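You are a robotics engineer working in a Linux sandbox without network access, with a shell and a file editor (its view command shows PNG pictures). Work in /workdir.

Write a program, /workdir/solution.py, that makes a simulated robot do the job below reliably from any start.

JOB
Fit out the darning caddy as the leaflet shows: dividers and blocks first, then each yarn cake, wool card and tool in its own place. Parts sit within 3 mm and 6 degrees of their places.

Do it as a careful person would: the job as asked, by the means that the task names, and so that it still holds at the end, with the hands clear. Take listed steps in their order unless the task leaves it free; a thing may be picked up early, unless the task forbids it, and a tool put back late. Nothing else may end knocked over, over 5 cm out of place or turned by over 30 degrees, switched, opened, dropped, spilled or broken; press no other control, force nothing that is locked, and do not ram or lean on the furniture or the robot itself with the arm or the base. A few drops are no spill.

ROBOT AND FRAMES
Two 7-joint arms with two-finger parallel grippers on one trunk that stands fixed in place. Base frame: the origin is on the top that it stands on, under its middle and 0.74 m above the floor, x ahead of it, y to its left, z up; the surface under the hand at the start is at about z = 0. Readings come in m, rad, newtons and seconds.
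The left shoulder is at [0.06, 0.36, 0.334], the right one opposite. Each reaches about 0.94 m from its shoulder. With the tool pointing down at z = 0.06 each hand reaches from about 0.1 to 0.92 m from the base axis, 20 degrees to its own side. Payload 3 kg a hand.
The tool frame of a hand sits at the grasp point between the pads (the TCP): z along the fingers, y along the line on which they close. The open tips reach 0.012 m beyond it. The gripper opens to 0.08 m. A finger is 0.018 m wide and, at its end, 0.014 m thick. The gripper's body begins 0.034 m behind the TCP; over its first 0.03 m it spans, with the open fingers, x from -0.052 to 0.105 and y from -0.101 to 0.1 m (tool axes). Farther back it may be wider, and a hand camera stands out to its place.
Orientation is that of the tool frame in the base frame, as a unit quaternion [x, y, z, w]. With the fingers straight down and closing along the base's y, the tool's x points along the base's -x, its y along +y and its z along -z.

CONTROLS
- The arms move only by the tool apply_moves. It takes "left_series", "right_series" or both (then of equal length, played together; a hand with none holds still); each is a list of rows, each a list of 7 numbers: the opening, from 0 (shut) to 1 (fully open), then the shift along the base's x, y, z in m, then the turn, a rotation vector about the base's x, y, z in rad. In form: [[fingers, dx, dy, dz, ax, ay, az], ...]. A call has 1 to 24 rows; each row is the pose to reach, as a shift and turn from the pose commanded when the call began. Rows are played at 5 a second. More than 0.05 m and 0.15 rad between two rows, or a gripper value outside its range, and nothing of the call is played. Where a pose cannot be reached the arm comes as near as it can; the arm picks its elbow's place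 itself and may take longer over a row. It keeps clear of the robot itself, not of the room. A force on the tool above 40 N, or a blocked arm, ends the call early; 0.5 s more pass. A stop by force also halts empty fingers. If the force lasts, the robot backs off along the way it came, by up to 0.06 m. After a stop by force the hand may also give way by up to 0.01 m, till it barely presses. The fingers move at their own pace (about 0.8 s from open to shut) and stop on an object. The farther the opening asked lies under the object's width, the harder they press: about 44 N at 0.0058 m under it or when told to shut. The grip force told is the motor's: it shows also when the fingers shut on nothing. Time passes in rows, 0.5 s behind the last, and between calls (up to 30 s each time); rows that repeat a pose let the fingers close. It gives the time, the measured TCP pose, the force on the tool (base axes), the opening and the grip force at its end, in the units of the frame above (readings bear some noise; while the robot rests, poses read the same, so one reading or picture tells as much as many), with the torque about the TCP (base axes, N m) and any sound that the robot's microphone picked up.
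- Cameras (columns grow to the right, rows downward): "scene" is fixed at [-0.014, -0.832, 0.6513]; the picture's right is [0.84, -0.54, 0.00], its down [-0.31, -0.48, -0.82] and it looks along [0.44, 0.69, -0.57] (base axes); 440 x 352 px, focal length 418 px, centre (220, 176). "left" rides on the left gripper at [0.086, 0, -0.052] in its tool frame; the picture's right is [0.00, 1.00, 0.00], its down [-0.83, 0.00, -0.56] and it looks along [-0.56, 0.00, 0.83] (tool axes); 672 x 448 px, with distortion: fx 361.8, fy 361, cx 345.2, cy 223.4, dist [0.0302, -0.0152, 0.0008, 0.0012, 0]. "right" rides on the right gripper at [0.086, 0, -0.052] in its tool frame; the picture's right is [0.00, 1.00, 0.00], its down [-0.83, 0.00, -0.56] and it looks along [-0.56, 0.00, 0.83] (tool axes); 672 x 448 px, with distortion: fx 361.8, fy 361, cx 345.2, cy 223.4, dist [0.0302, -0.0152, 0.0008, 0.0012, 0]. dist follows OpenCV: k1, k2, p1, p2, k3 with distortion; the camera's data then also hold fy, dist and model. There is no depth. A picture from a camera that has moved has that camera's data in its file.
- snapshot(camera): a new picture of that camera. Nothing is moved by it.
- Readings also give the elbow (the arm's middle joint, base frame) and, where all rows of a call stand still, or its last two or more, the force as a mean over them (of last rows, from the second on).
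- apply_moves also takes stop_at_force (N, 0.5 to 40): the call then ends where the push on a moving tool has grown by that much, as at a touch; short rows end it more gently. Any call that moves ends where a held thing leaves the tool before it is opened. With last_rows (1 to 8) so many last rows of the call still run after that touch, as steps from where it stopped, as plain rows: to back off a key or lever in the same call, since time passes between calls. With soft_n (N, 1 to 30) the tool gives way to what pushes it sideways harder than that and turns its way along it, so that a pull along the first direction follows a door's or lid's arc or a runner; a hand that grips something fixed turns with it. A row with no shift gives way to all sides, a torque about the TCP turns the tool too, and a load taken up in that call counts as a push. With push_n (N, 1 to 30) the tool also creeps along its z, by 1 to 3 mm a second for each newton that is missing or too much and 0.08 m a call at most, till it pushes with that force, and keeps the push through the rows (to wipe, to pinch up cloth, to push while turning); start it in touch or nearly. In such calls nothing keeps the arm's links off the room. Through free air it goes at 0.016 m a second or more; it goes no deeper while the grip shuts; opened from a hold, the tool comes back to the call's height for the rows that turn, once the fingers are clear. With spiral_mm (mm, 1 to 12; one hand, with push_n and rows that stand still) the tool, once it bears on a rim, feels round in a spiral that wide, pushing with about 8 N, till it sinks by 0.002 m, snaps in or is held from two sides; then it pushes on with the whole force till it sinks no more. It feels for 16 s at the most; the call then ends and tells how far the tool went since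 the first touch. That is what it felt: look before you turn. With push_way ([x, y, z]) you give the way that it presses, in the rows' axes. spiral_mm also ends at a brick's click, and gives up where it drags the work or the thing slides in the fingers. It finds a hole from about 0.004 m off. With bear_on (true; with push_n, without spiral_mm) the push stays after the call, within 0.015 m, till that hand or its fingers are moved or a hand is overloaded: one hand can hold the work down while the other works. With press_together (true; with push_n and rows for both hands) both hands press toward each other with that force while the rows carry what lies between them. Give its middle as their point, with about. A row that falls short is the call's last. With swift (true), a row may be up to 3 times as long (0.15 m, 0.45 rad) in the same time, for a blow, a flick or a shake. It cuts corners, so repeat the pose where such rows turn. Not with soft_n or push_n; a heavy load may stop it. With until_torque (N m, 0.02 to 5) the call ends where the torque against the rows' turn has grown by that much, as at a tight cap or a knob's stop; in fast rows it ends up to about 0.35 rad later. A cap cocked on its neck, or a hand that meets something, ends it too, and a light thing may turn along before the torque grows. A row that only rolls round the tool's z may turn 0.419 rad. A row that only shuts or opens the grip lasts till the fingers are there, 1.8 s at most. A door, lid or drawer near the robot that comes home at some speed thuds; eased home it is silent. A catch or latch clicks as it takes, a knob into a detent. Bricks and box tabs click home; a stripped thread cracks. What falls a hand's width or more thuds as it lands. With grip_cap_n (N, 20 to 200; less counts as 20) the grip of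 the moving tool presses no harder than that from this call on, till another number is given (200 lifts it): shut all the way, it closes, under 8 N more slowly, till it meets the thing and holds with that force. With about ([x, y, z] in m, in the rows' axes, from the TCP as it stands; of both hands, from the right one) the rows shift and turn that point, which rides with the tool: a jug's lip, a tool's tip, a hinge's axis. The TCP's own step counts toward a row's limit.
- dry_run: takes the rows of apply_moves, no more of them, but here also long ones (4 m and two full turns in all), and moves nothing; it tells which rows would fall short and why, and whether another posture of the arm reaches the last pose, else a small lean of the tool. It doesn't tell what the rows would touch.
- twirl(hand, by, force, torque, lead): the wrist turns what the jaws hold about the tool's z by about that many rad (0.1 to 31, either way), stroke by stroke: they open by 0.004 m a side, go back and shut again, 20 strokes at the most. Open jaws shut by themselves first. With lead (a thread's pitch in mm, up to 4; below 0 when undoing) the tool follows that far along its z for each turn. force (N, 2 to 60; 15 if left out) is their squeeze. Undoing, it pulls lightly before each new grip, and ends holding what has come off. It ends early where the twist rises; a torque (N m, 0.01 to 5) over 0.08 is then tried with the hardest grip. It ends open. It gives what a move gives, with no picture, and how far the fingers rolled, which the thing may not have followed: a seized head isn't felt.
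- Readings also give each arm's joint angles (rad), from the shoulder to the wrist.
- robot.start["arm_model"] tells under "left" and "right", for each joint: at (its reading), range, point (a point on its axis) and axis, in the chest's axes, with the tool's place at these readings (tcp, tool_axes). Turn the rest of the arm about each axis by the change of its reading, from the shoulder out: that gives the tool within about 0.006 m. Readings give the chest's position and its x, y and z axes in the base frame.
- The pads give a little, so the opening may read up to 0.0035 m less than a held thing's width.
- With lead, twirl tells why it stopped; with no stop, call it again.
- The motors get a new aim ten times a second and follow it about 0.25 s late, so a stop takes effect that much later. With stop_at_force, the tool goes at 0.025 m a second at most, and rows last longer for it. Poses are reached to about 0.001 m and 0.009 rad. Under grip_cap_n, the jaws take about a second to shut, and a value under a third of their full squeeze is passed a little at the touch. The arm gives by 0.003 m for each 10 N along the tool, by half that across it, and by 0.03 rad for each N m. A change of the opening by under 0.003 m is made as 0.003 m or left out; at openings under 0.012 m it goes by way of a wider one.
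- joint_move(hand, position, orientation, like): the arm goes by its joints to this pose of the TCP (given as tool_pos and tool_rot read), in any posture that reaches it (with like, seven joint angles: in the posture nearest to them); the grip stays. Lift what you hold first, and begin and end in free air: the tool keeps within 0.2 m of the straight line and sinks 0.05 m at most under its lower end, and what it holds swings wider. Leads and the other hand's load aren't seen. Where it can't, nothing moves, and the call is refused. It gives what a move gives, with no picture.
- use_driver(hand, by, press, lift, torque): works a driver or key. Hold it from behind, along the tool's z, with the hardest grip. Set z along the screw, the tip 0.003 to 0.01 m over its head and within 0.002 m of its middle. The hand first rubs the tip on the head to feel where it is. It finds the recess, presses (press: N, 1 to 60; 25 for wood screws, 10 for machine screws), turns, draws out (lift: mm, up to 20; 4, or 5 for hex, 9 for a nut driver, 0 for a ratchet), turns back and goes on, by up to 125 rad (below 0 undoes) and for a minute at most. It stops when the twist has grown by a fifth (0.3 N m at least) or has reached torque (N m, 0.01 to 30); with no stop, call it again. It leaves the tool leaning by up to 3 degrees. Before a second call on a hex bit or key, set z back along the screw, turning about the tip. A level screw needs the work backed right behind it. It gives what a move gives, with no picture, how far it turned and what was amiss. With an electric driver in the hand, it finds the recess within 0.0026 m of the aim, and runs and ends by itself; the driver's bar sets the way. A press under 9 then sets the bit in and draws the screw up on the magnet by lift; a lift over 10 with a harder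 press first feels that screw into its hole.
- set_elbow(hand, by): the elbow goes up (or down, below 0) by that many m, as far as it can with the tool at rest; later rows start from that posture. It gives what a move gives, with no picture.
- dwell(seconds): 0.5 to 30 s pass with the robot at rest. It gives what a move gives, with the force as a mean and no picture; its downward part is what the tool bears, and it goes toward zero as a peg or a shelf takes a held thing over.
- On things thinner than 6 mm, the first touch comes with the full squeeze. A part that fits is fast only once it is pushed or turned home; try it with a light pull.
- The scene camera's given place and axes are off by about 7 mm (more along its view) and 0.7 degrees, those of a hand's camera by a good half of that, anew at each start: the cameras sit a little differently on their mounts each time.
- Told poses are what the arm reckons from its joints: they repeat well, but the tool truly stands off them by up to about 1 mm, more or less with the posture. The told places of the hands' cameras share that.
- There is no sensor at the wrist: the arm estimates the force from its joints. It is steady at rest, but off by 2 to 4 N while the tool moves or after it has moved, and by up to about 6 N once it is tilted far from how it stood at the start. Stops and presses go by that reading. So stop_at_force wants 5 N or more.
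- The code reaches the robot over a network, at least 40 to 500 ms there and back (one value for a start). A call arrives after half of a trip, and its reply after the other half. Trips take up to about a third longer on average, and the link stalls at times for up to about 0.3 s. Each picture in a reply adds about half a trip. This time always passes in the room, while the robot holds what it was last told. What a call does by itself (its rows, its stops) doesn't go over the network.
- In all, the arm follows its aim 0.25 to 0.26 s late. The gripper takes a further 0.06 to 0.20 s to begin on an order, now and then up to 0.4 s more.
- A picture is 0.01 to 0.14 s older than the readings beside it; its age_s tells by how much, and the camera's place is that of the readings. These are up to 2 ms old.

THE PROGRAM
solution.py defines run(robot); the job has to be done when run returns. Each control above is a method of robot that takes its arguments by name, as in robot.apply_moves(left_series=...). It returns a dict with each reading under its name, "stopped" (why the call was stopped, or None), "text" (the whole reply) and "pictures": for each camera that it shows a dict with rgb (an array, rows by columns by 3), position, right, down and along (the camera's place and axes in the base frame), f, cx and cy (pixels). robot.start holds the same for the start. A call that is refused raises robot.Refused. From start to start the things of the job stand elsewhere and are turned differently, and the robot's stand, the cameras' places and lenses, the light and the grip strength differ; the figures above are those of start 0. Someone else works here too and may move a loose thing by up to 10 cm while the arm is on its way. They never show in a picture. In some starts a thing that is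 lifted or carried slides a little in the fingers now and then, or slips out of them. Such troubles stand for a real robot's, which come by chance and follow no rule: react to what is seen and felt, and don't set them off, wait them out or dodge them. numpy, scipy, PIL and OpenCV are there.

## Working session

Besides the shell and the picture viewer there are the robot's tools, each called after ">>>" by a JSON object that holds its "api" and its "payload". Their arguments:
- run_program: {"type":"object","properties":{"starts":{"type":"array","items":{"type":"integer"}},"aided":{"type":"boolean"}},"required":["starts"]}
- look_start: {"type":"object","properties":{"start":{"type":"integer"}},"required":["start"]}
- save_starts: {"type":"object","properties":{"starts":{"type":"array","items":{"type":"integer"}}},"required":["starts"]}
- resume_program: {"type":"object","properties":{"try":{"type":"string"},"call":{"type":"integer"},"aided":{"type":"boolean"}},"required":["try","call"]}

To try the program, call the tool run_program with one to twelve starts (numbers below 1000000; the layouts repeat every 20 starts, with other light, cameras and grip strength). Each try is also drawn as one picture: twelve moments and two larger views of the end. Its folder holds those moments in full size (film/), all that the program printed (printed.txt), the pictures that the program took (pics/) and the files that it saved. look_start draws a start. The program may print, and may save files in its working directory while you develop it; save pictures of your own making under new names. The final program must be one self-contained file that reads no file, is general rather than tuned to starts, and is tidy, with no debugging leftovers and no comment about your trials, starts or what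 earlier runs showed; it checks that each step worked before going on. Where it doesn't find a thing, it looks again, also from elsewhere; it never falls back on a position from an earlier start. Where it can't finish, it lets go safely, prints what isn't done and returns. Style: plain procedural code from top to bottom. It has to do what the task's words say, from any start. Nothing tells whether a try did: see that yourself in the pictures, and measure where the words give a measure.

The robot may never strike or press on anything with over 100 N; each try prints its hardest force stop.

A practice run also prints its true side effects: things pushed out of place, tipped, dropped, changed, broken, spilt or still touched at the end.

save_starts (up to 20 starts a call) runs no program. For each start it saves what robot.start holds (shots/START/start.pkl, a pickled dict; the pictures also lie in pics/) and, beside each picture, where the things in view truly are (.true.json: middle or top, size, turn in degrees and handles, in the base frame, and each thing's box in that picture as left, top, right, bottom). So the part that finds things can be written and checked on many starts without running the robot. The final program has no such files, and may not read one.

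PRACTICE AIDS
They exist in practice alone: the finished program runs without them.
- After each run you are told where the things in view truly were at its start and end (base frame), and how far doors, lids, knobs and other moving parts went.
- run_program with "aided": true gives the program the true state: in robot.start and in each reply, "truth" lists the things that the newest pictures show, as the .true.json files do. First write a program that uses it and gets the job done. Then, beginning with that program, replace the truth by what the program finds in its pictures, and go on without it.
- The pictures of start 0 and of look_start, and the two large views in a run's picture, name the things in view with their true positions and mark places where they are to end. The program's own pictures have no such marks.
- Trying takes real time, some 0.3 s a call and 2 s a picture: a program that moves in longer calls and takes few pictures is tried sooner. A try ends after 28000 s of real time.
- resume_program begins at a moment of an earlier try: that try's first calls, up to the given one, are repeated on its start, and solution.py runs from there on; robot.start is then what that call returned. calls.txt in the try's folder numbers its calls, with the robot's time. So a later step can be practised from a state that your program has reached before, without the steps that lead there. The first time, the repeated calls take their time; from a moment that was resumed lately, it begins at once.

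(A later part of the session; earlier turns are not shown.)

```bash
cd /workdir; cat src/p3_motion.py src/p4_survey.py
```

```text
# ---------------------------------------------------------------- driving the arms

SHOULDERS = {"left": np.array([60.0, 360, 334]), "right": np.array([60.0, -360, 334])}
OUTWARD = {"left": 1, "right": -1}
OTHER = {"left": "right", "right": "left"}
FULL_OPENING = 80.0
WRIST_ROOM = 65.0
DOWN = pose(turn=(0, 180, 0))


def tool_pose(point, yaw, pitch=0):
    """Fingers down; at yaw 0 the camera is on the robot's side, and a pitch makes it look more steeply."""
    return pose(point) @ spun(yaw) @ pose(turn=(0, pitch, 0)) @ DOWN


def note(reply):
    """Take over the readings of a reply; what a hand holds moves with it."""
    for side, hand in HANDS.items():
        hand["tool"] = pose(1000 * np.array(reply[f"{side}_tool_pos"]))
        hand["tool"][:3, :3] = Rotation.from_quat(reply[f"{side}_tool_rot"]).as_matrix()
        hand["opening"] = 1000 * reply[f"{side}_opening"]
        hand["force"] = np.array(reply[f"{side}_force"])
        hand["elbow"] = 1000 * np.array(reply[f"{side}_elbow"])
        if hand["holds"]:
            WORLD[hand["holds"]] = hand["tool"] @ hand["grasp"]
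    return reply


def check_loads():
    for hand in HANDS.values():
        if hand["holds"] and hand["opening"] < 0.4 * hand["width"]:
            name, hand["holds"] = hand["holds"], None
            raise RuntimeError(f"the {name} slipped out of the fingers")


def rows_for(side, poses):
    aim, fingers = HANDS[side]["aim"], HANDS[side]["fingers"] / FULL_OPENING
    return [[float(value) for value in (fingers, *(frame[:3, 3] - aim[:3, 3]) / 1000,
                                        *np.radians(turn_of(frame @ inverse(aim))))] for frame in poses]


def play(robot, side, poses, **options):
    """Lead a hand through poses; tells whether it got through, without a touch and within its reach."""
    hand, through = HANDS[side], True
    for first in range(0, len(poses), 22):
        batch = poses[first:first + 22]
        reply = note(robot.apply_moves(**{f"{side}_series": rows_for(side, batch)}, **options))
        through = not reply["stopped"] and "out of reach" not in reply["text"]
        hand["aim"] = batch[-1] if through else hand["tool"]
        check_loads()
        if reply["stopped"] and "stop_at_force" not in options:
            raise RuntimeError(f"the {side} hand was stopped: {reply['stopped']}")
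        if not through:
            break
    return through


def straight(start, goal, step):
    """The poses on the straight way to a goal, so many mm apart."""
    shift, turn = goal[:3, 3] - start[:3, 3], turn_of(goal @ inverse(start))
    count = int(max(length(shift) / step, length(turn) / min(7, step))) + 1
    return [pose(share * shift) @ turned(start, share * turn, start[:3, 3])
            for share in np.arange(1, count + 1) / count]


def glide(robot, side, goal, step, **options):
    return play(robot, side, straight(HANDS[side]["aim"], goal, step), **options)


def rest(robot, seconds=1.0):
    note(robot.dwell(seconds=seconds))
    check_loads()


def set_fingers(robot, side, opening, **options):
    HANDS[side]["fingers"] = float(np.clip(opening, 0, FULL_OPENING))
    play(robot, side, [HANDS[side]["aim"]] * 2, **options)


def shift_hand(robot, side, motion):
    """Make a small, exact move. The joints stick, so the hand hops up and comes down to its new aim."""
    aim = motion @ HANDS[side]["aim"]
    play(robot, side, [pose(share * np.array([1.5, 1.5, 5])) @ turned(aim, share * UP, aim[:3, 3])
                       for share in (1, 1, 0.6, 0.3, 0.1, 0)])
    rest(robot, 0.6)


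def take_view(robot, side):
    return make_view(side, robot.snapshot(camera=side)["pictures"][side])


# ---------------------------------------------------------------- keeping clear

def polar(side, tool):
    """A tool pose as the shoulder has it: reach, direction, height, twist of the wrist, and two leans."""
    offset, upright = tool[:3, 3] - SHOULDERS[side], tool @ inverse(DOWN)
    quaternion = Rotation.from_matrix(upright[:3, :3]).as_quat()
    yaw = 2 * np.degrees(np.arctan2(quaternion[2], quaternion[3]))
    twist = wrapped(yaw - bearing(offset) + 45 * OUTWARD[side])
    return np.array([length(offset[:2]), bearing(offset), tool[2, 3], twist, *turn_of(spun(-yaw) @ upright)[:2]])


def from_polar(side, values):
    reach, direction, height, twist, *lean = values
    point = SHOULDERS[side] * (1, 1, 0) + reach * heading(direction) + height * UP
    return pose(point) @ spun(twist + direction - 45 * OUTWARD[side]) @ pose(turn=(*lean, 0)) @ DOWN


def wrist_of(side, tool):
    """The wrist lies behind the hand and off its axis, on the side that faces the shoulder's foot."""
    flange = tool[:3, 3] - 207 * tool[:3, 2]
    back = (SHOULDERS[side] - flange) * (1, 1, 0)
    return flange + 88 * unit(back - (back @ tool[:3, 2]) * tool[:3, 2])


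def strain(side, tool):
    """0 for a pose that comes easily to an arm, 1 for one at the end of its range."""
    arm = wrist_of(side, tool) - SHOULDERS[side]
    bend = angle_between(tool[:3, 2], unit(arm) - 0.6 * UP)
    return max(0, (290 - length(arm[:2])) / 90, (length(arm) - 640) / 65,
               (abs(polar(side, tool)[3]) - 110) / 45, (bend - 95) / 30)


def reachable(robot, side, poses):
    """Ask the robot whether the arm can follow these poses."""
    picks = np.unique(np.linspace(0, len(poses) - 1, 24).round().astype(int))
    reply = robot.dry_run(**{f"{side}_series": rows_for(side, [poses[index] for index in picks])})
    return f"{side} hand would fall short" not in reply


def world_cloud(without=()):
    """Points on all things, and on the sides of the prop under the leaflet."""
    clouds = [carry(frame, shape_of(name)["cloud"]) for name, frame in WORLD.items() if name not in ("board", *without)]
    if "leaflet" in WORLD:
        rims = carry(WORLD["leaflet"], lattice(range(0, 323, 8), (-210, 210), [0]))
        clouds += [rims * (1, 1, share) for share in np.linspace(0, 1, 25)]
    return np.vstack([np.zeros((0, 3))] + clouds)


def wall():
    """How far ahead the arms may go: the leaflet's top edge stands at the wall."""
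    return carry(WORLD["leaflet"], (323, 0, 0))[0] if "leaflet" in WORLD else 715.0


def floor_under(points):
    if "board" not in WORLD:
        return np.full(points.shape[:-1], BOARD_TOP)
    local = carry(inverse(WORLD["board"]), points)[..., :2]
    return BOARD_TOP * np.all(np.abs(local) < SHAPES["board"]["half"][:2] + 3, axis=-1)


def hand_corners(tool, opening):
    return carry(tool, np.array(hand_boxes(opening))[:, lattice(*[(0, 1)] * 3).astype(int), (0, 1, 2)])


def hand_gap(tool, opening, cloud, most=20):
    """The least distance from a hand to the table, the wall and a cloud of points, up to a limit."""
    corners = hand_corners(tool, opening)
    gap = min(most, np.min(corners[..., 2] - floor_under(corners)), wall() - corners[..., 0].max())
    spans = np.stack([corners.min(axis=1) - most, corners.max(axis=1) + most], axis=1)
    cloud = cloud[within(cloud, [(spans.min(axis=(0, 1)), spans.max(axis=(0, 1)))])]
    for (low, high), span in zip(hand_boxes(opening), spans):
        near = carry(inverse(tool), cloud[within(cloud, [span])])
        beyond = np.maximum(low - near, near - high)
        gap = np.min(length(np.maximum(beyond, 0)) + np.minimum(beyond.max(axis=1), 0), initial=gap)
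    return gap


def wrist_balls(side, tool):
    """Centres of balls that cover the wrist joint and the forearm's end."""
    wrist = wrist_of(side, tool)
    return wrist + np.outer((-75, 0, 75), unit(np.cross(tool[:3, 2], wrist - tool[:3, 3])))


def wrist_is_clear(side, tool, cloud):
    balls = wrist_balls(side, tool)
    near = cloud[within(cloud, [(balls.min(axis=0) - WRIST_ROOM, balls.max(axis=0) + WRIST_ROOM)])]
    gaps = [*length(near[:, None] - balls).ravel(), *(balls[:, 2] - BOARD_TOP), *(wall() - balls[:, 0])]
    return min(gaps) > WRIST_ROOM


def is_free(side, tool, cloud):
    return hand_gap(tool, FULL_OPENING, cloud) > 15 and wrist_is_clear(side, tool, cloud)


def part_gap(name, frame):
    """The least distance from a part in this pose to anything else."""
    points = shape_of(name)["cloud"]
    points = carry(frame, points[::1 + len(points) // 500])
    solids = [solid for other in WORLD if other != name for solid in solids_of(other)
              if length(solid[0][:2, 3] - frame[:2, 3]) < length(solid[1]) + 130]
    return min(distances(points, solids).min(), points[:, 2].min())


def arm_balls(side, tool, elbow=None):
    """Centres of balls, 45 mm in radius, that cover a hand and its forearm."""
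    wrist = wrist_of(side, tool)
    elbow = (wrist + SHOULDERS[side]) / 2 + 220 * UP if elbow is None else elbow
    hand = [(0, y, z) for y in (-70, -25, 25, 70) for z in (-75, -15 - abs(y) / 2)]
    hand += [(70, 0, -60), *[(x, y, z) for x in (-20, 20) for y in (-20, 20) for z in (-130, -185, -240)]]
    forearm = np.linspace(wrist, elbow, 8)[:, None] + 22 * lattice((-1, 1), (-1, 1), (0,))
    return np.vstack([carry(tool, hand), forearm.reshape(-1, 3)])


def arms_gap(side, tool):
    other = HANDS[OTHER[side]]
    return length(arm_balls(side, tool)[:, None] - arm_balls(OTHER[side], other["tool"], other["elbow"])).min() - 90


def route(side, start, goal):
    """The lowest way that keeps hand and load clear of things: up, round the shoulder, and down."""
    hand = HANDS[side]
    cloud = world_cloud([hand["holds"]])
    first, last = polar(side, start), polar(side, goal)
    change = np.abs(last - first)
    count = int(max(length(np.array([change[0], change[2], np.radians(change[1]) * max(first[0], last[0])])) / 35,
                    (change[1] + change[3] + length(change[4:])) / 7)) + 1
    opening = max(hand["opening"], hand["fingers"])

    def clear(tool):
        back = pose((-20, 0, 0)) if foremost(tool) > wall() - 20 else np.eye(4)
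        return (hand_gap(back @ tool, opening, cloud) > 14 and wrist_is_clear(side, back @ tool, cloud)
                and not (hand["holds"] and part_gap(hand["holds"], tool @ hand["grasp"]) < 18))

    def foremost(tool):
        return max(hand_corners(tool, opening)[..., 0].max(), wrist_balls(side, tool)[:, 0].max() + WRIST_ROOM)

    values = np.linspace(first, last, count + 1)
    for row in values[1:-1]:
        while foremost(from_polar(side, row)) > wall() - 15:
            row[0] -= 5
    hanging = carry(hand["grasp"], shape_of(hand["holds"])["cloud"])[:, 2].max() if hand["holds"] else 12
    height = max(min(first[2], last[2]), 320 * ("leaflet" not in WORLD), (100 + hanging) * (count > 2))
    for index in range(count + 1):
        while height < 440 and not clear(raised(from_polar(side, values[index]), max(0, height - values[index, 2]))):
            height += 8
    values[:, 2] = np.maximum(values[:, 2], height)
    across = [from_polar(side, row) for row in values]
    return [*straight(start, across[0], 25), *[step for pair in zip(across, across[1:]) for step in straight(*pair, 45)],
            *straight(across[-1], goal, 25)]


def parking(side):
    return tool_pose((340, 640 * OUTWARD[side], 350), 20 * OUTWARD[side])


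def park(robot, side):
    if not play(robot, side, route(side, HANDS[side]["aim"], parking(side))):
        raise RuntimeError(f"the {side} hand cannot get out of the way")


def make_way(robot, side, way):
    """Park the other hand if it stands too near to the way that a hand is to take."""
    if min(arms_gap(side, tool) for tool in way) < min(25, arms_gap(side, way[0]) - 3):
        park(robot, OTHER[side])


def travel(robot, side, goal):
    """Bring a hand to a pose in free air."""
    way = route(side, HANDS[side]["aim"], goal)
    make_way(robot, side, way)
    if not play(robot, side, way):
        park(robot, OTHER[side])
        if not play(robot, side, route(side, HANDS[side]["aim"], goal)):
            raise RuntimeError(f"the {side} hand cannot get to where it is needed")


def viewpoints(side, point, distance, pitches):
    """Tool poses from which a hand's camera has a point in the free part of its picture."""
    for yaw, pitch in itertools.product(range(0, 360, 15), pitches):
        tool = tool_pose((0, 0, 0), yaw, pitch)
        camera = tool @ HANDS[side]["mount"]
        yield pose(point - carry(camera, (0, -0.08 * distance, distance))) @ tool


def look_from(robot, side, tool):
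    travel(robot, side, tool)
    rest(robot)
    return take_view(robot, side)


# ---------------------------------------------------------------- finding the things

# How far a pose may be off: along x, y, z and about them.
LEVEL_PLAY = (3, 3, 0.5, 0.15, 0.15, 2)
STANDING_PLAY = (2, 2, 0.5, 1.5, 1.5, 3)
LOOSE_PLAY = (3, 3, 4, 8, 8, 8)

# Where the left camera takes overviews; the right one takes them opposite.
IN_A_ROW = ((375, 430), (375, 220), (375, 0))
STAGGERED = ((410, 500), (320, 290), (460, 150), (330, 30))

UPRIGHT = (0, 0, 0)
STAND_FLOOR = 13.0
LEDGES = (6, 25, 45, 63)      # about the heights of the board, the stands, the caddy's rim and what is in the caddy
# The support that leaves no doubt about a part.
CERTAIN = {"cake": 0.6, "mushroom": 0.66, "card": 0.6, "tool": 0.45, "needle case": 0.5,
           **dict.fromkeys(("long divider", "short divider", "slotted block", "drilled block"), 0.72)}


def tilt_of(name):
    return angle_between(WORLD[name][:3, 2], UP)


def is_lying(frame):
    return frame[2, 2] < 0.65


def fallen_tilts(name):
    if KIND[name] in ROUND:
        return [(0, 102 if KIND[name] == "mushroom" else 90, 0)]
    if KIND[name] in FLAT:
        return [(90, 0, 0), (0, 90, 0)][:1 + (KIND[name] == "card")]
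    return [(90, 0, 0), (0, 90, 0), (180, 0, 0)]


def ground(views, name):
    """Set a loose part level on the floor if it nearly is so. A lying cake is taken to have tipped off the board."""
    frame, middle, score = WORLD[name], middle_of(name), support(views, name)
    axes = [UP] if KIND[name] in ROUND else [*np.eye(3), *-np.eye(3)]
    top = frame[:3, :3] @ max(axes, key=lambda axis: frame[2, :3] @ axis)
    level = turned(frame, np.degrees(np.cross(top, UP)), middle)
    gap = carry(level, shape_of(name)["cloud"])[:, 2].min() - floor_under(middle)
    if angle_between(top, UP) < 7 and abs(gap) < 5:
        WORLD[name] = raised(level, -gap)
        if refine(views, name, (2, 2, 0.2, 0.2, 0.2, 3)) < score - 0.15:
            WORLD[name] = frame
    elif KIND[name] == "cake" and is_lying(frame) and "board" in WORLD:
        outward = (carry(inverse(WORLD["board"]), middle) / SHAPES["board"]["half"])[:2] ** 5
        if frame[:2, 2] @ outward < 0:
            WORLD[name] = turned(frame, 180 * frame[:3, 0], middle)


def find(views, name, middle=(450, 0), span=(300, 640), fallen=False, least=SURE):
    """Search the views for a thing round a point, and give its support. A fallen part may lie in any way."""
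    kind = KIND[name]
    if kind in ("board", "basket", "leaflet"):
        tilt = (0, -55, 0) if kind == "leaflet" else UPRIGHT
        rests = resting(name, [tilt], [0], range(-12, 13, 2))
        return locate(views, name, [rests], middle, span, (4, 4, 0.3, 0.1, 0.1, 1.5), least)
    if name not in SEAT:
        return locate(views, name, [resting(name, [UPRIGHT], [BOARD_TOP])], middle, span, LEVEL_PLAY, least)
    if kind in IN_STANDS and not fallen:
        return locate(views, name, [resting(name, [UPRIGHT], [STAND_FLOOR])], middle, span, STANDING_PLAY, least)
    tilts = [UPRIGHT] + [(0, 20, 0), *fallen_tilts(name)] * (kind in ROUND)
    if fallen:
        tilts = [UPRIGHT, *fallen_tilts(name), *[np.multiply(fallen_tilts(name)[0], share) for share in (0.25, 0.6)]]
    families = [resting(name, [tilt], [floor]) for tilt in tilts for floor in LEDGES[:4 if fallen else 1]]
    score = locate(views, name, families, middle, span, LOOSE_PLAY, least)
    if score:
        ground(views, name)
    return score


def overviews(robot, places):
    """Views from high up: each empty hand takes them on its own side."""
    tool = tool_pose((0, 0, 0), 0, 25)
    return [look_from(robot, side, pose((x, y * OUTWARD[side], 440) - (tool @ hand["mount"])[:3, 3]) @ tool)
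            for side, hand in HANDS.items() if not hand["holds"] for x, y in places]


def look_at(robot, side, point, distance, pitch, yaw):
    """A view of a point, from as near the wished yaw as the arm can have it."""
    tools = [tool for tool in viewpoints(side, point, distance, (pitch, pitch + 20)) if strain(side, tool) < 0.9]
    cloud = world_cloud()
    for tool in sorted(tools, key=lambda tool: length(turn_of(tool @ inverse(tool_pose(point, yaw, pitch)))))[:8]:
        if is_free(side, tool, cloud) and reachable(robot, side, route(side, HANDS[side]["aim"], tool)):
            return [look_from(robot, side, tool)]
    return []


def calibrate(views):
    """Find the caddy in each view of one camera by itself, and from that how the camera truly sits on its hand."""
    known, scores = dict(WORLD), []
    rests = resting("caddy", [UPRIGHT], [BOARD_TOP], bearing(known["caddy"][:3, 0]) + np.arange(-2, 3))
    for view in views:
        locate([view], "caddy", [rests], middle_of("caddy"), (30, 30), (3, 3, 6, 0.6, 0.6, 1.5), SURE)
        scores.append(refine([view], "caddy", (3, 3, 4, 0.5, 0.5, 1)) * (len(seen_skin(view, "caddy")) > 60))
        blame_view(view, "caddy", known)
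    trusted = [view for view, score in zip(views, scores) if score > 0.7 * max(scores)]
    fit(trusted, {"caddy": (20, 20, 0.7, 0.1, 0.1, 5)}, exact=(), calibrate=True)
    for view in views:
        view["error"] = np.eye(4)
        view.pop("field", None)
    fit(views, {"caddy": (5, 5, 0.7, 0.1, 0.1, 2)}, exact=(), calibrate=True)


def face_label(views):
    """Turn the caddy's pose so that its x points away from the side that bears the label."""
    paper = []
    for end in (-1, 1):
        points = carry(WORLD["caddy"], lattice([72.1 * end], range(-25, 26, 5), range(14, 27, 4)))
        shares = [0]
        for view in views:
            eye, pixels = camera_of(view)[:3, 3], project(view, points)[0]
            if end * unit(eye - points[0]) @ WORLD["caddy"][:3, 0] > 0.25 and framed(view, pixels).all():
                colours = sample(view["rgb"], pixels[None])[0] * HANDS[view["side"]]["gains"]
                shares.append(np.median(colours.min(axis=1) / (colours.max(axis=1) + 1)))
        paper.append(max(shares))
    if paper[1] > paper[0] + 0.15 and paper[0] > 0:
        WORLD["caddy"] = WORLD["caddy"] @ spun(180)


def survey(robot):
    """Look the table over, calibrate both cameras on the caddy, and find all things."""
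    for side in sorted(HANDS, key=lambda side: -HANDS[side]["tool"][1, 3] * OUTWARD[side]):
        travel(robot, side, parking(side))
    wide = overviews(robot, IN_A_ROW)
    if not find(wide, "caddy"):
        wide += overviews(robot, STAGGERED)
        if not find(wide, "caddy"):
            raise RuntimeError("the caddy is not to be seen")
    find(wide, "leaflet", (680, 0), (200, 450))
    near = [view for side in ("right", "left") for yaw, pitch in ((0, 30), (0, 0), (80, 10), (160, 10))
            for view in look_at(robot, side, middle_of("caddy"), 270, pitch, -yaw * OUTWARD[side])]
    places = []
    for side in HANDS:
        calibrate([view for view in wide + near if view["side"] == side])
        places.append(WORLD["caddy"][:3, 3].copy())
    WORLD["caddy"] = pose((places[0] - places[1]) / 2) @ WORLD["caddy"]
    fit(wide + near, {"caddy": (0.3, 0.3, 0.3, 0.05, 0.05, 0.1)}, exact=())
    if find(wide, "leaflet", (680, 0), (200, 450)):
        for side in HANDS:
            balance_colours(wide + near, side)
    face_label(near)
    for name in ("board", "card stand", "tool stand"):
        find(wide, name)
    find(wide, "basket", (400, 650), (200, 200))
    for name in ("slotted block", "drilled block", "rack"):
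        find(wide + near, name)
    for name in SEAT:
        if name not in WORLD:
            look_for(robot, wide, name, STAGGERED)


def look_closely(robot, point):
    """Views of a point from several sides, by the nearer hand that is free."""
    side = min(HANDS, key=lambda side: (bool(HANDS[side]["holds"]), -OUTWARD[side] * point[1]))
    return [view for yaw in (0, 80, 160) for view in look_at(robot, side, point, 250, 10, -yaw * OUTWARD[side])]


def face_wool(views, name):
    """Turn a card's pose so that the wool is wound nearer to its top than to its foot."""
    evidence = 0
    for view in views:
        low, middle, high = (sample(view["rgb"], project(view, carry(WORLD[name], points))[0][None])[0].mean(axis=0)
                             for z in (19, 31, 43) for points in [lattice(range(-15, 16, 5), [0], [z])])
        evidence += length(middle - low) - length(middle - high)
    if evidence < 0:
        WORLD[name] = turned(WORLD[name], 180 * WORLD[name][:3, 1], middle_of(name))


def confirm(robot, name):
    """Find a loose part afresh from close by, and forget it if it is not there."""
    views, least = look_closely(robot, middle_of(name)), 0.7 * CERTAIN[KIND[name]]
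    if len(views) > 1 and not find(views, name, middle_of(name), (50, 50), fallen=True, least=least):
        del WORLD[name]
    elif KIND[name] == "card" and not carrier_of(name):
        face_wool(views, name)
    return name in WORLD


def look_for(robot, views, name, more_places):
    """Find a part in the views at hand, else by closer looks at its stands, else by more overviews."""
    certain = CERTAIN[KIND[name]]
    least = max(SURE, 0.6 * certain)
    near_home = (middle_of("rack"), (60, 60)) if homes_of(name) == ["rack"] else ()
    score = find(views, name, *near_home)
    if score < certain:
        score = find(views, name, fallen=True, least=max(score, least)) or score
    for home in homes_of(name):
        if score < certain:
            closer = look_closely(robot, middle_of(home) + 30 * UP)
            score = find(closer, name, middle_of(home), (110, 110), least=max(score, SURE)) or score
    if score < certain:
        score = find(views + overviews(robot, more_places), name, fallen=True, least=max(score, least)) or score
    if score and (tilt_of(name) > 7 or score < certain):
        confirm(robot, name)
    return name in WORLD


def in_view(views, name):
    """Whether the views show enough of a thing to tell if it is there."""
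    return any(seen and len(seen["points"]) > 25 and len(seen_skin(view, name)) > 25
               for view in views for seen in [seen_edges(view, name)])


def follow_changes(views, names):
    """Look for those of the loose things that the views do not show where they were."""
    for name in names:
        if name in WORLD and name not in PLACED and not holder_of(name) and in_view(views, name):
            known = dict(WORLD)
            gone = support(views, name) < SURE and refine(views, name, STANDING_PLAY) < SURE
            WORLD.update(known)
            if gone:
                find(views, name, middle_of(name), (125, 125), least=1.8 * SURE)


def look_again(robot, name):
    """After a surprise: look the table over, and find the part that is being worked on afresh."""
    views = overviews(robot, STAGGERED)
    if not holder_of(name):
        WORLD.pop(name, None)
    follow_changes(views, ["caddy", *STANDS, *SEAT])
    return name in WORLD or look_for(robot, views, name, IN_A_ROW)
```

```bash
cd /workdir; sed -n 1,300p src/p5_job.py
```

```text
# ---------------------------------------------------------------- choosing a grip

# The ways to take each kind: the width in the fingers, the spot on the part (x, z), and the axis they close along.
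GRIPS = {"long divider": [(4, 0, 42, "y"), (40, 0, 47, "x")],
         "short divider": [(4, 0, 41, "y"), (4, 17, 32, "y"), (4, -17, 32, "y"), (25, 0, 47, "x")],
         "block": [(54, 0, 44, "y"), (58, 0, 44, "x")],
         "cake": [(49, 0, 44.5, "y")], "mushroom": [(19, 0, 66, "y")], "card": [(3, 0, 64, "y")],
         "tool": [(12, 0, 57, "y")], "needle case": [(16, 0, 65, "y")]}
# The same for parts that lie, and how far under the spot the finger tips may go.
LYING_GRIPS = {
    "long divider": [(40, 0, 43, "x", -0.5), *[(30, x, 15, "z", -0.5) for x in (-70, -45, 45, 70)]],
    "short divider": [(25, 0, 42, "x", -0.5), *[(30, x, 15, "z", -0.5) for x in (-50, -26, 26, 50)]],
    "card": [(44, 0, 54, "x", 0.8), (44, 0, 12, "x", 0.8), (62, 0, 31, "z", 0.8), (3, 0, 60, "y", 6)],
    "block": [(54, 0, 28, "y", -4), (58, 0, 28, "x", -3), (54, 0, 14, "y", 6), (58, 0, 14, "x", 6)],
    "cake": [(49, 0, 30, "y", 22), (49, 0, 40, "y", 22)],
    "mushroom": [(19, 0, 62, "y", 12), (19, 0, 72, "y", 12), (50, 0, 8, "y", 22)],
    "tool": [(12, 0, 54, "y", 3.5)], "needle case": [(16, 0, 62, "y", 5.5)]}
CLOSING = {"x": (0, 0, 90), "y": (0, 0, 0), "z": (90, 0, 0)}
NEARLY_UPRIGHT = pose((0, 0, 4), (0, -15, 0))


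def steadied(name):
    """The pose for which a grip is chosen: upright if the part nearly is, a round one with its y level."""
    frame = WORLD[name]
    if tilt_of(name) < 6 or carrier_of(name):
        pivot = (10 if carrier_of(name) else 2 * shape_of(name)["half"][2] - 5) * UP
        return pose(carry(frame, pivot) - pivot) @ spun(bearing(frame[:3, 0]))
    if KIND[name] in ROUND:
        return frame @ spun(bearing(frame[2, :2]))
    return frame


def spin_between(frame, other):
    """The turn about its own z that brings a pose nearest to another."""
    relative = inverse(frame) @ other
    return np.degrees(np.arctan2(relative[1, 0] - relative[0, 1], relative[0, 0] + relative[1, 1]))


def off_floor(tool, depth):
    """A tool pose, drawn up till its finger tips are clear of the floor and at most so deep under where it was."""
    upward = unit(UP - tool[2, 1] * tool[:3, 1])
    tips = carry(tool, lattice((-9, 9), (-25, 25), [12]))
    needs = [0, *((tool[:3, 3] - tips) @ upward - depth), *((floor_under(tips) + 2.5 - tips[:, 2]) / upward[2])]
    return pose(max(needs) * upward) @ tool


def grips_of(name, start):
    """Tool poses in the frame of a part, each with the width that the fingers meet and its cost."""
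    kind, grips = "block" if "block" in name else KIND[name], []
    if not is_lying(start):
        turns = np.arange(0, 360, 7.5 if kind in ROUND else 180)
        for (width, x, z, axis), turn, pitch in itertools.product(GRIPS[kind], turns, range(-40, 41, 10)):
            grip = pose((x, 0, z), CLOSING[axis]) @ tool_pose((0, 0, 0), turn, pitch)
            grips.append((grip, width, abs(pitch) / 20 + (kind in FLAT and axis == "x")))
    if start[2, 2] < 0.9:
        for (width, x, z, axis, depth), turn, pitch in itertools.product(LYING_GRIPS[kind], (0, 180), range(0, 360, 5)):
            tool = start @ pose((x, 0, z), CLOSING[axis]) @ tool_pose((0, 0, 0), turn, pitch)
            if tool[2, 2] < -0.5:
                grips.append((inverse(start) @ off_floor(tool, depth), width, 1.3 + tool[2, 2]))
                if kind in FLAT and tool[2, 3] > BOARD_TOP + 10:
                    grips.append((inverse(start) @ off_floor(tool, depth + 5), width, 1 + tool[2, 2]))
    return [option for option in grips if (start @ option[0])[2, 2] < -0.5]


def seat_of(name, frame=None):
    """A part's place, in that turn about its axis which looks the same and is nearest to its pose."""
    holder, place = SEAT[name]
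    seat = WORLD[holder] @ place
    if KIND[name] == "short divider" and "long divider" in PLACED:
        slack = carry(inverse(WORLD["caddy"]), carry(WORLD["long divider"], (place[1, 3] * np.sign(
            WORLD["long divider"][:3, 0] @ WORLD["caddy"][:3, 1]), 0, 0))) - place[:3, 3]
        seat = WORLD["caddy"] @ pose(np.clip(slack, -0.6, 0.6) * (0.5, 0.5, 0)) @ place
    spin = spin_between(seat, WORLD[name] if frame is None else frame)
    if KIND[name] in ROUND:
        return seat @ spun(spin)
    return seat @ spun(180 * (abs(spin) > 90 and KIND[name] != "drilled block"))


def spins_of(name):
    kind = KIND[name]
    return np.arange(0, 360, 7.5) if kind in ROUND else [0] if kind == "drilled block" else [0, 180]


def room_at(name, points):
    return distances(points + 10 * UP, [solid for other in WORLD if other not in (name, "board")
                                        for solid in solids_of(other)])


def free_spots(name):
    """Points on the open board for a part, well apart from each other, the best first."""
    points = carry(WORLD["board"], lattice(range(-90, 136, 15), range(-390, 391, 15), [0])) * (1, 1, 0)
    points, spots = points + BOARD_TOP * UP, []
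    room = room_at(name, points)
    for index in np.argsort(length(points - middle_of(name)) - 6 * np.minimum(room, 120)):
        if room[index] > 50 and all(length(points[index] - other) > 65 for other in [middle_of(name), *spots]):
            spots.append(points[index])
    return spots[:12]


def finger_room(tool, width, spares, cloud):
    """The cost of having open fingers round a part there, and the opening that suits."""
    for cost, spare in enumerate(spares):
        opening = float(np.clip(width + spare, 12.5, FULL_OPENING))
        gap = hand_gap(tool, opening, cloud, 8)
        if gap > 1.2:
            return 0.5 * cost + (8 - gap) / 8, opening
    return np.inf, None


def effort(side, tool, cloud):
    """The cost of bringing a hand to a pose; endless if the arm cannot, or if its wrist has no room."""
    load = strain(side, tool)
    if load > 1.1 or not wrist_is_clear(side, tool, cloud):
        return np.inf
    crossing = max(0, -OUTWARD[side] * tool[1, 3]) / 250
    cramp = max(0, 160 - wrist_of(side, tool)[0]) / 20
    return max(1.5 * load, 9 * load - 4.5) + crossing + cramp + abs(polar(side, tool)[3]) / 400


def alike(first, second):
    change = inverse(first) @ second
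    return length(turn_of(change)) < 12 and length(change[:3, 3]) < 50


def takings(side, name, start, grips):
    """The ways in which a hand can take a part in a pose."""
    cloud = world_cloud([name])
    own = carry(start, shape_of(name)["cloud"])
    for grip, width, grip_cost in grips:
        cost = effort(side, start @ grip, cloud)
        if cost < np.inf and hand_gap(start @ grip, width + 7, own) > 0.3:
            room_cost, opening = finger_room(start @ grip, width, (24, 14, 7), cloud)
            misses = sum((miss["name"], miss["side"]) == (name, side) and alike(miss["grip"], grip) for miss in MISSES)
            if room_cost < np.inf:
                yield {"name": name, "side": side, "start": start, "grip": grip, "width": width, "opening": opening,
                       "cost": cost + room_cost + grip_cost + misses}


def ending(side, tool, width, drops, cloud):
    """What it costs a hand to let go in a pose, how far above it that has to be, and the opening."""
    load = effort(side, tool, cloud)
    for drop in drops if load < np.inf else []:
        cost, release = finger_room(raised(tool, drop), width, (14, 8, 4), cloud)
        if cost < np.inf:
            return load + cost + drop / 4, drop, release
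    return np.inf, None, None


def plans_for(name, goals, final):
    """All ways to take a part and let it go at one of the goals (pose and cost), the best first."""
    cloud, start = world_cloud([name]), steadied(name)
    options = [taking for side in HANDS for taking in takings(side, name, start, grips_of(name, start))]
    plans, endings = [], {}
    for taking, (goal, goal_cost) in itertools.product(options, goals):
        tool = goal @ taking["grip"]
        key = (taking["side"], *np.round(tool.ravel(), 2))
        if key not in endings:
            endings[key] = ending(taking["side"], tool, taking["width"], (0, 4, 8, 12) if final else (0,), cloud)
        cost, drop, release = endings[key]
        plans.append({**taking, "cost": taking["cost"] + cost + goal_cost, "goal": goal, "drop": drop,
                      "release": release, "final": final})
    return sorted((plan for plan in plans if plan["cost"] < np.inf), key=lambda plan: plan["cost"])


def seated_goals(name):
    keeps_turn = KIND[name] in IN_STANDS and "divider" not in name
    return [(seat_of(name) @ spun(spin), keeps_turn * (spin != 0)) for spin in spins_of(name)]


def standing_goals(name, spots):
    """A round part that lies may be let go a little short of upright: it rights itself."""
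    stances = [(np.eye(4), 0), (NEARLY_UPRIGHT, 1)][:1 + (KIND[name] in ROUND and is_lying(WORLD[name]))]
    return [(pose(spot) @ spun(spin) @ stance, 0.05 * rank + cost)
            for stance, cost in stances for rank, spot in enumerate(spots) for spin in range(0, 360, 30)]


def lying_goals(name):
    """Poses on the open board from which a hand can seat a slim part, or stand up any other."""
    cloud, spots, goals = world_cloud([name]), free_spots(name), []
    ends = seated_goals(name) if KIND[name] in IN_STANDS else standing_goals(name, spots[:2])
    rests = resting(name, fallen_tilts(name)[:1 + ("block" in name)], [0], [0])
    for lying in [rest @ spun(spin) for rest in rests for spin in (0, 180)[KIND[name] in ROUND:]]:
        grips = [option for spot in spots[:1] for option in grips_of(name, pose(spot) @ lying)]
        useful = {side: [(grip, width, cost) for grip, width, cost in grips
                         if any(ending(side, end @ grip, width, (0, 8), cloud)[0] < 6 for end, _ in ends)]
                  for side in HANDS}
        for spot, yaw in itertools.product(spots, range(0, 360, 30)):
            goal = pose(spot) @ spun(yaw) @ lying
            costs = [taking["cost"] for side in HANDS for taking in takings(side, name, goal, useful[side])]
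            if costs and part_gap(name, raised(goal, 10)) > 9:
                goals.append((goal, min(costs) + 3 / len(costs)))
    return sorted(goals, key=lambda goal: goal[1])[:60]


def rounds_of_plans(name):
    """First the plans that seat a part, then those that stand it up on the board, then those that lay it handier.

    Only the parts that cannot stand alone go straight from lying to their places.
    """
    if KIND[name] in IN_STANDS or not is_lying(WORLD[name]):
        yield plans_for(name, seated_goals(name), True)
    if KIND[name] not in IN_STANDS:
        yield plans_for(name, standing_goals(name, free_spots(name)), False)
    if tilt_of(name) > 25:
        yield plans_for(name, lying_goals(name), False)


def without_flaw(robot, plans):
    """Ask the robot about the first plan; if it falls short, leave out all plans with the same flaw."""
    side, take, leave = plans[0]["side"], *(plans[0][end] @ plans[0]["grip"] for end in ("start", "goal"))
    stops = [HANDS[side]["aim"], raised(take, 110), take, raised(take, 110), raised(leave, 110), leave]
    way = [from_polar(side, row) for first, last in zip(stops, stops[1:])
           for row in np.linspace(polar(side, first), polar(side, last), 5)[1:]]
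    make_way(robot, side, way)
    for end, tool, count in (("start", take, 12), ("goal", leave, 20)):
        if not reachable(robot, side, way[:count]):
            return [plan for plan in plans if plan["side"] != side or not alike(plan[end] @ plan["grip"], tool)]
    return plans


def choose_plan(robot, name):
    """The best plan that the robot itself finds within its reach."""
    for plans in rounds_of_plans(name):
        while plans:
            plan, plans = plans[0], without_flaw(robot, plans)
            if plans and plans[0] is plan:
                return plan
    raise RuntimeError(f"neither hand can take the {name} as it lies")


# ---------------------------------------------------------------- taking a part

def still_there(view, name):
    """Measure a loose part, and its stand, afresh in a close view; tells whether it is where it was thought to be."""
    known, stand, kind = dict(WORLD), carrier_of(name), KIND[name]
    play = ((0.7, 1.5, 0.2, 3.5, 0.2, 0.3) if stand and kind in FLAT else (1, 1, 0.2, 1, 1, 3) if stand
            else (2, 2, 1, 2, 2, 4) if tilt_of(name) > 3 else (2, 2, 0.2, 0.2, 0.2, 3))
    if not stand or polish([view], stand, (3, 3, 1.2, 0.1, 0.1, 1.5)) > 2 * SURE:
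        refine([view], name, play)
        least = SURE if kind == "card" else 0.55 * CERTAIN[kind]
        if polish([view], name, play) > least and length(WORLD[name][:3, 3] - known[name][:3, 3]) < 10:
            return True
    WORLD.update(known)
    return False


def take(robot, name, plan):
    side = plan["side"]
    hand, start = HANDS[side], steadied(name)
    hand["fingers"] = max(plan["opening"], 30)
    travel(robot, side, raised(start @ plan["grip"], 50))
    set_fingers(robot, side, plan["opening"])
    view = take_view(robot, side)
    if not still_there(view, name):
        raise RuntimeError(f"the {name} is not where it was")
    follow_changes([view], [other for other in SEAT if KIND[other] not in IN_STANDS])
    target = steadied(name) @ spun(spin_between(steadied(name), start) * (KIND[name] in ROUND)) @ plan["grip"]
    if hand_gap(target, plan["opening"], world_cloud([name])) < 0.3:
        raise RuntimeError(f"there is no room for the fingers round the {name}")
    glide(robot, side, raised(target, 30), 10)
    if not glide(robot, side, target, 4, stop_at_force=9):
        raise RuntimeError(f"the fingers met something on their way to the {name}")
    if KIND[name] in IN_STANDS and is_lying(WORLD[name]):
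        glide(robot, side, raised(target, -4.5), 0.7, stop_at_force=5)
    set_fingers(robot, side, 0, grip_cap_n=30)
    if not plan["width"] - 3.5 < hand["opening"] < plan["width"] + 4 or hand["opening"] < 1:
        raise RuntimeError(f"the fingers did not close on the {name}")
    hand.update(holds=name, width=plan["width"], grasp=inverse(plan["grip"]), plan=plan)
    WORLD[name] = hand["tool"] @ hand["grasp"]
    glide(robot, side, raised(hand["aim"], 30), 5)


# ---------------------------------------------------------------- putting a part in its place

IN_HAND_PLAY = (2.5, 0.8, 2.5, 1, 3, 0.5)
SLIDING_PLAYS = (IN_HAND_PLAY, (3, 0.8, 7, 2, 4, 0.5), (7, 0.8, 7, 1, 5, 0.5), (4, 0.8, 5, 2, 12, 0.5))
TRACKING_PLAY = (0.8, 0.4, 0.8, 0.6, 1.5, 0.3)
SEATED_PLAY = (1.5, 1.5, 1.5, 2.5, 2.5, 0.7)
# How well the foot of each kind is lined up before it goes down.
FINE = {"long divider": 0.6, "short divider": 0.6, "slotted block": 0.8, "drilled block": 0.8, "cake": 1.0,
        "mushroom": 1.0, "card": 0.6, "tool": 0.45, "needle case": 0.45}


def foot_offsets(name):
    """For the corners of a part's foot: how far they are from their places, in the axes of the place."""
    half = shape_of(name)["half"] * (0.3 if KIND[name] in ROUND else 1)
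    corners = lattice((-half[0], half[0]), (-half[1], half[1]), [0])
    return carry(inverse(seat_of(name)) @ WORLD[name], corners) - corners


def doubt(views, name):
    """How unsure the foot of a part would remain after fitting it to these views."""
    knowledge = np.eye(6) / 9
    for view in views:
        seen = seen_edges(view, name)
        if seen:
            levers = leverage(seen, WORLD[name]) * seen["weight"][:, None]
            knowledge += levers.T @ levers / 6
```

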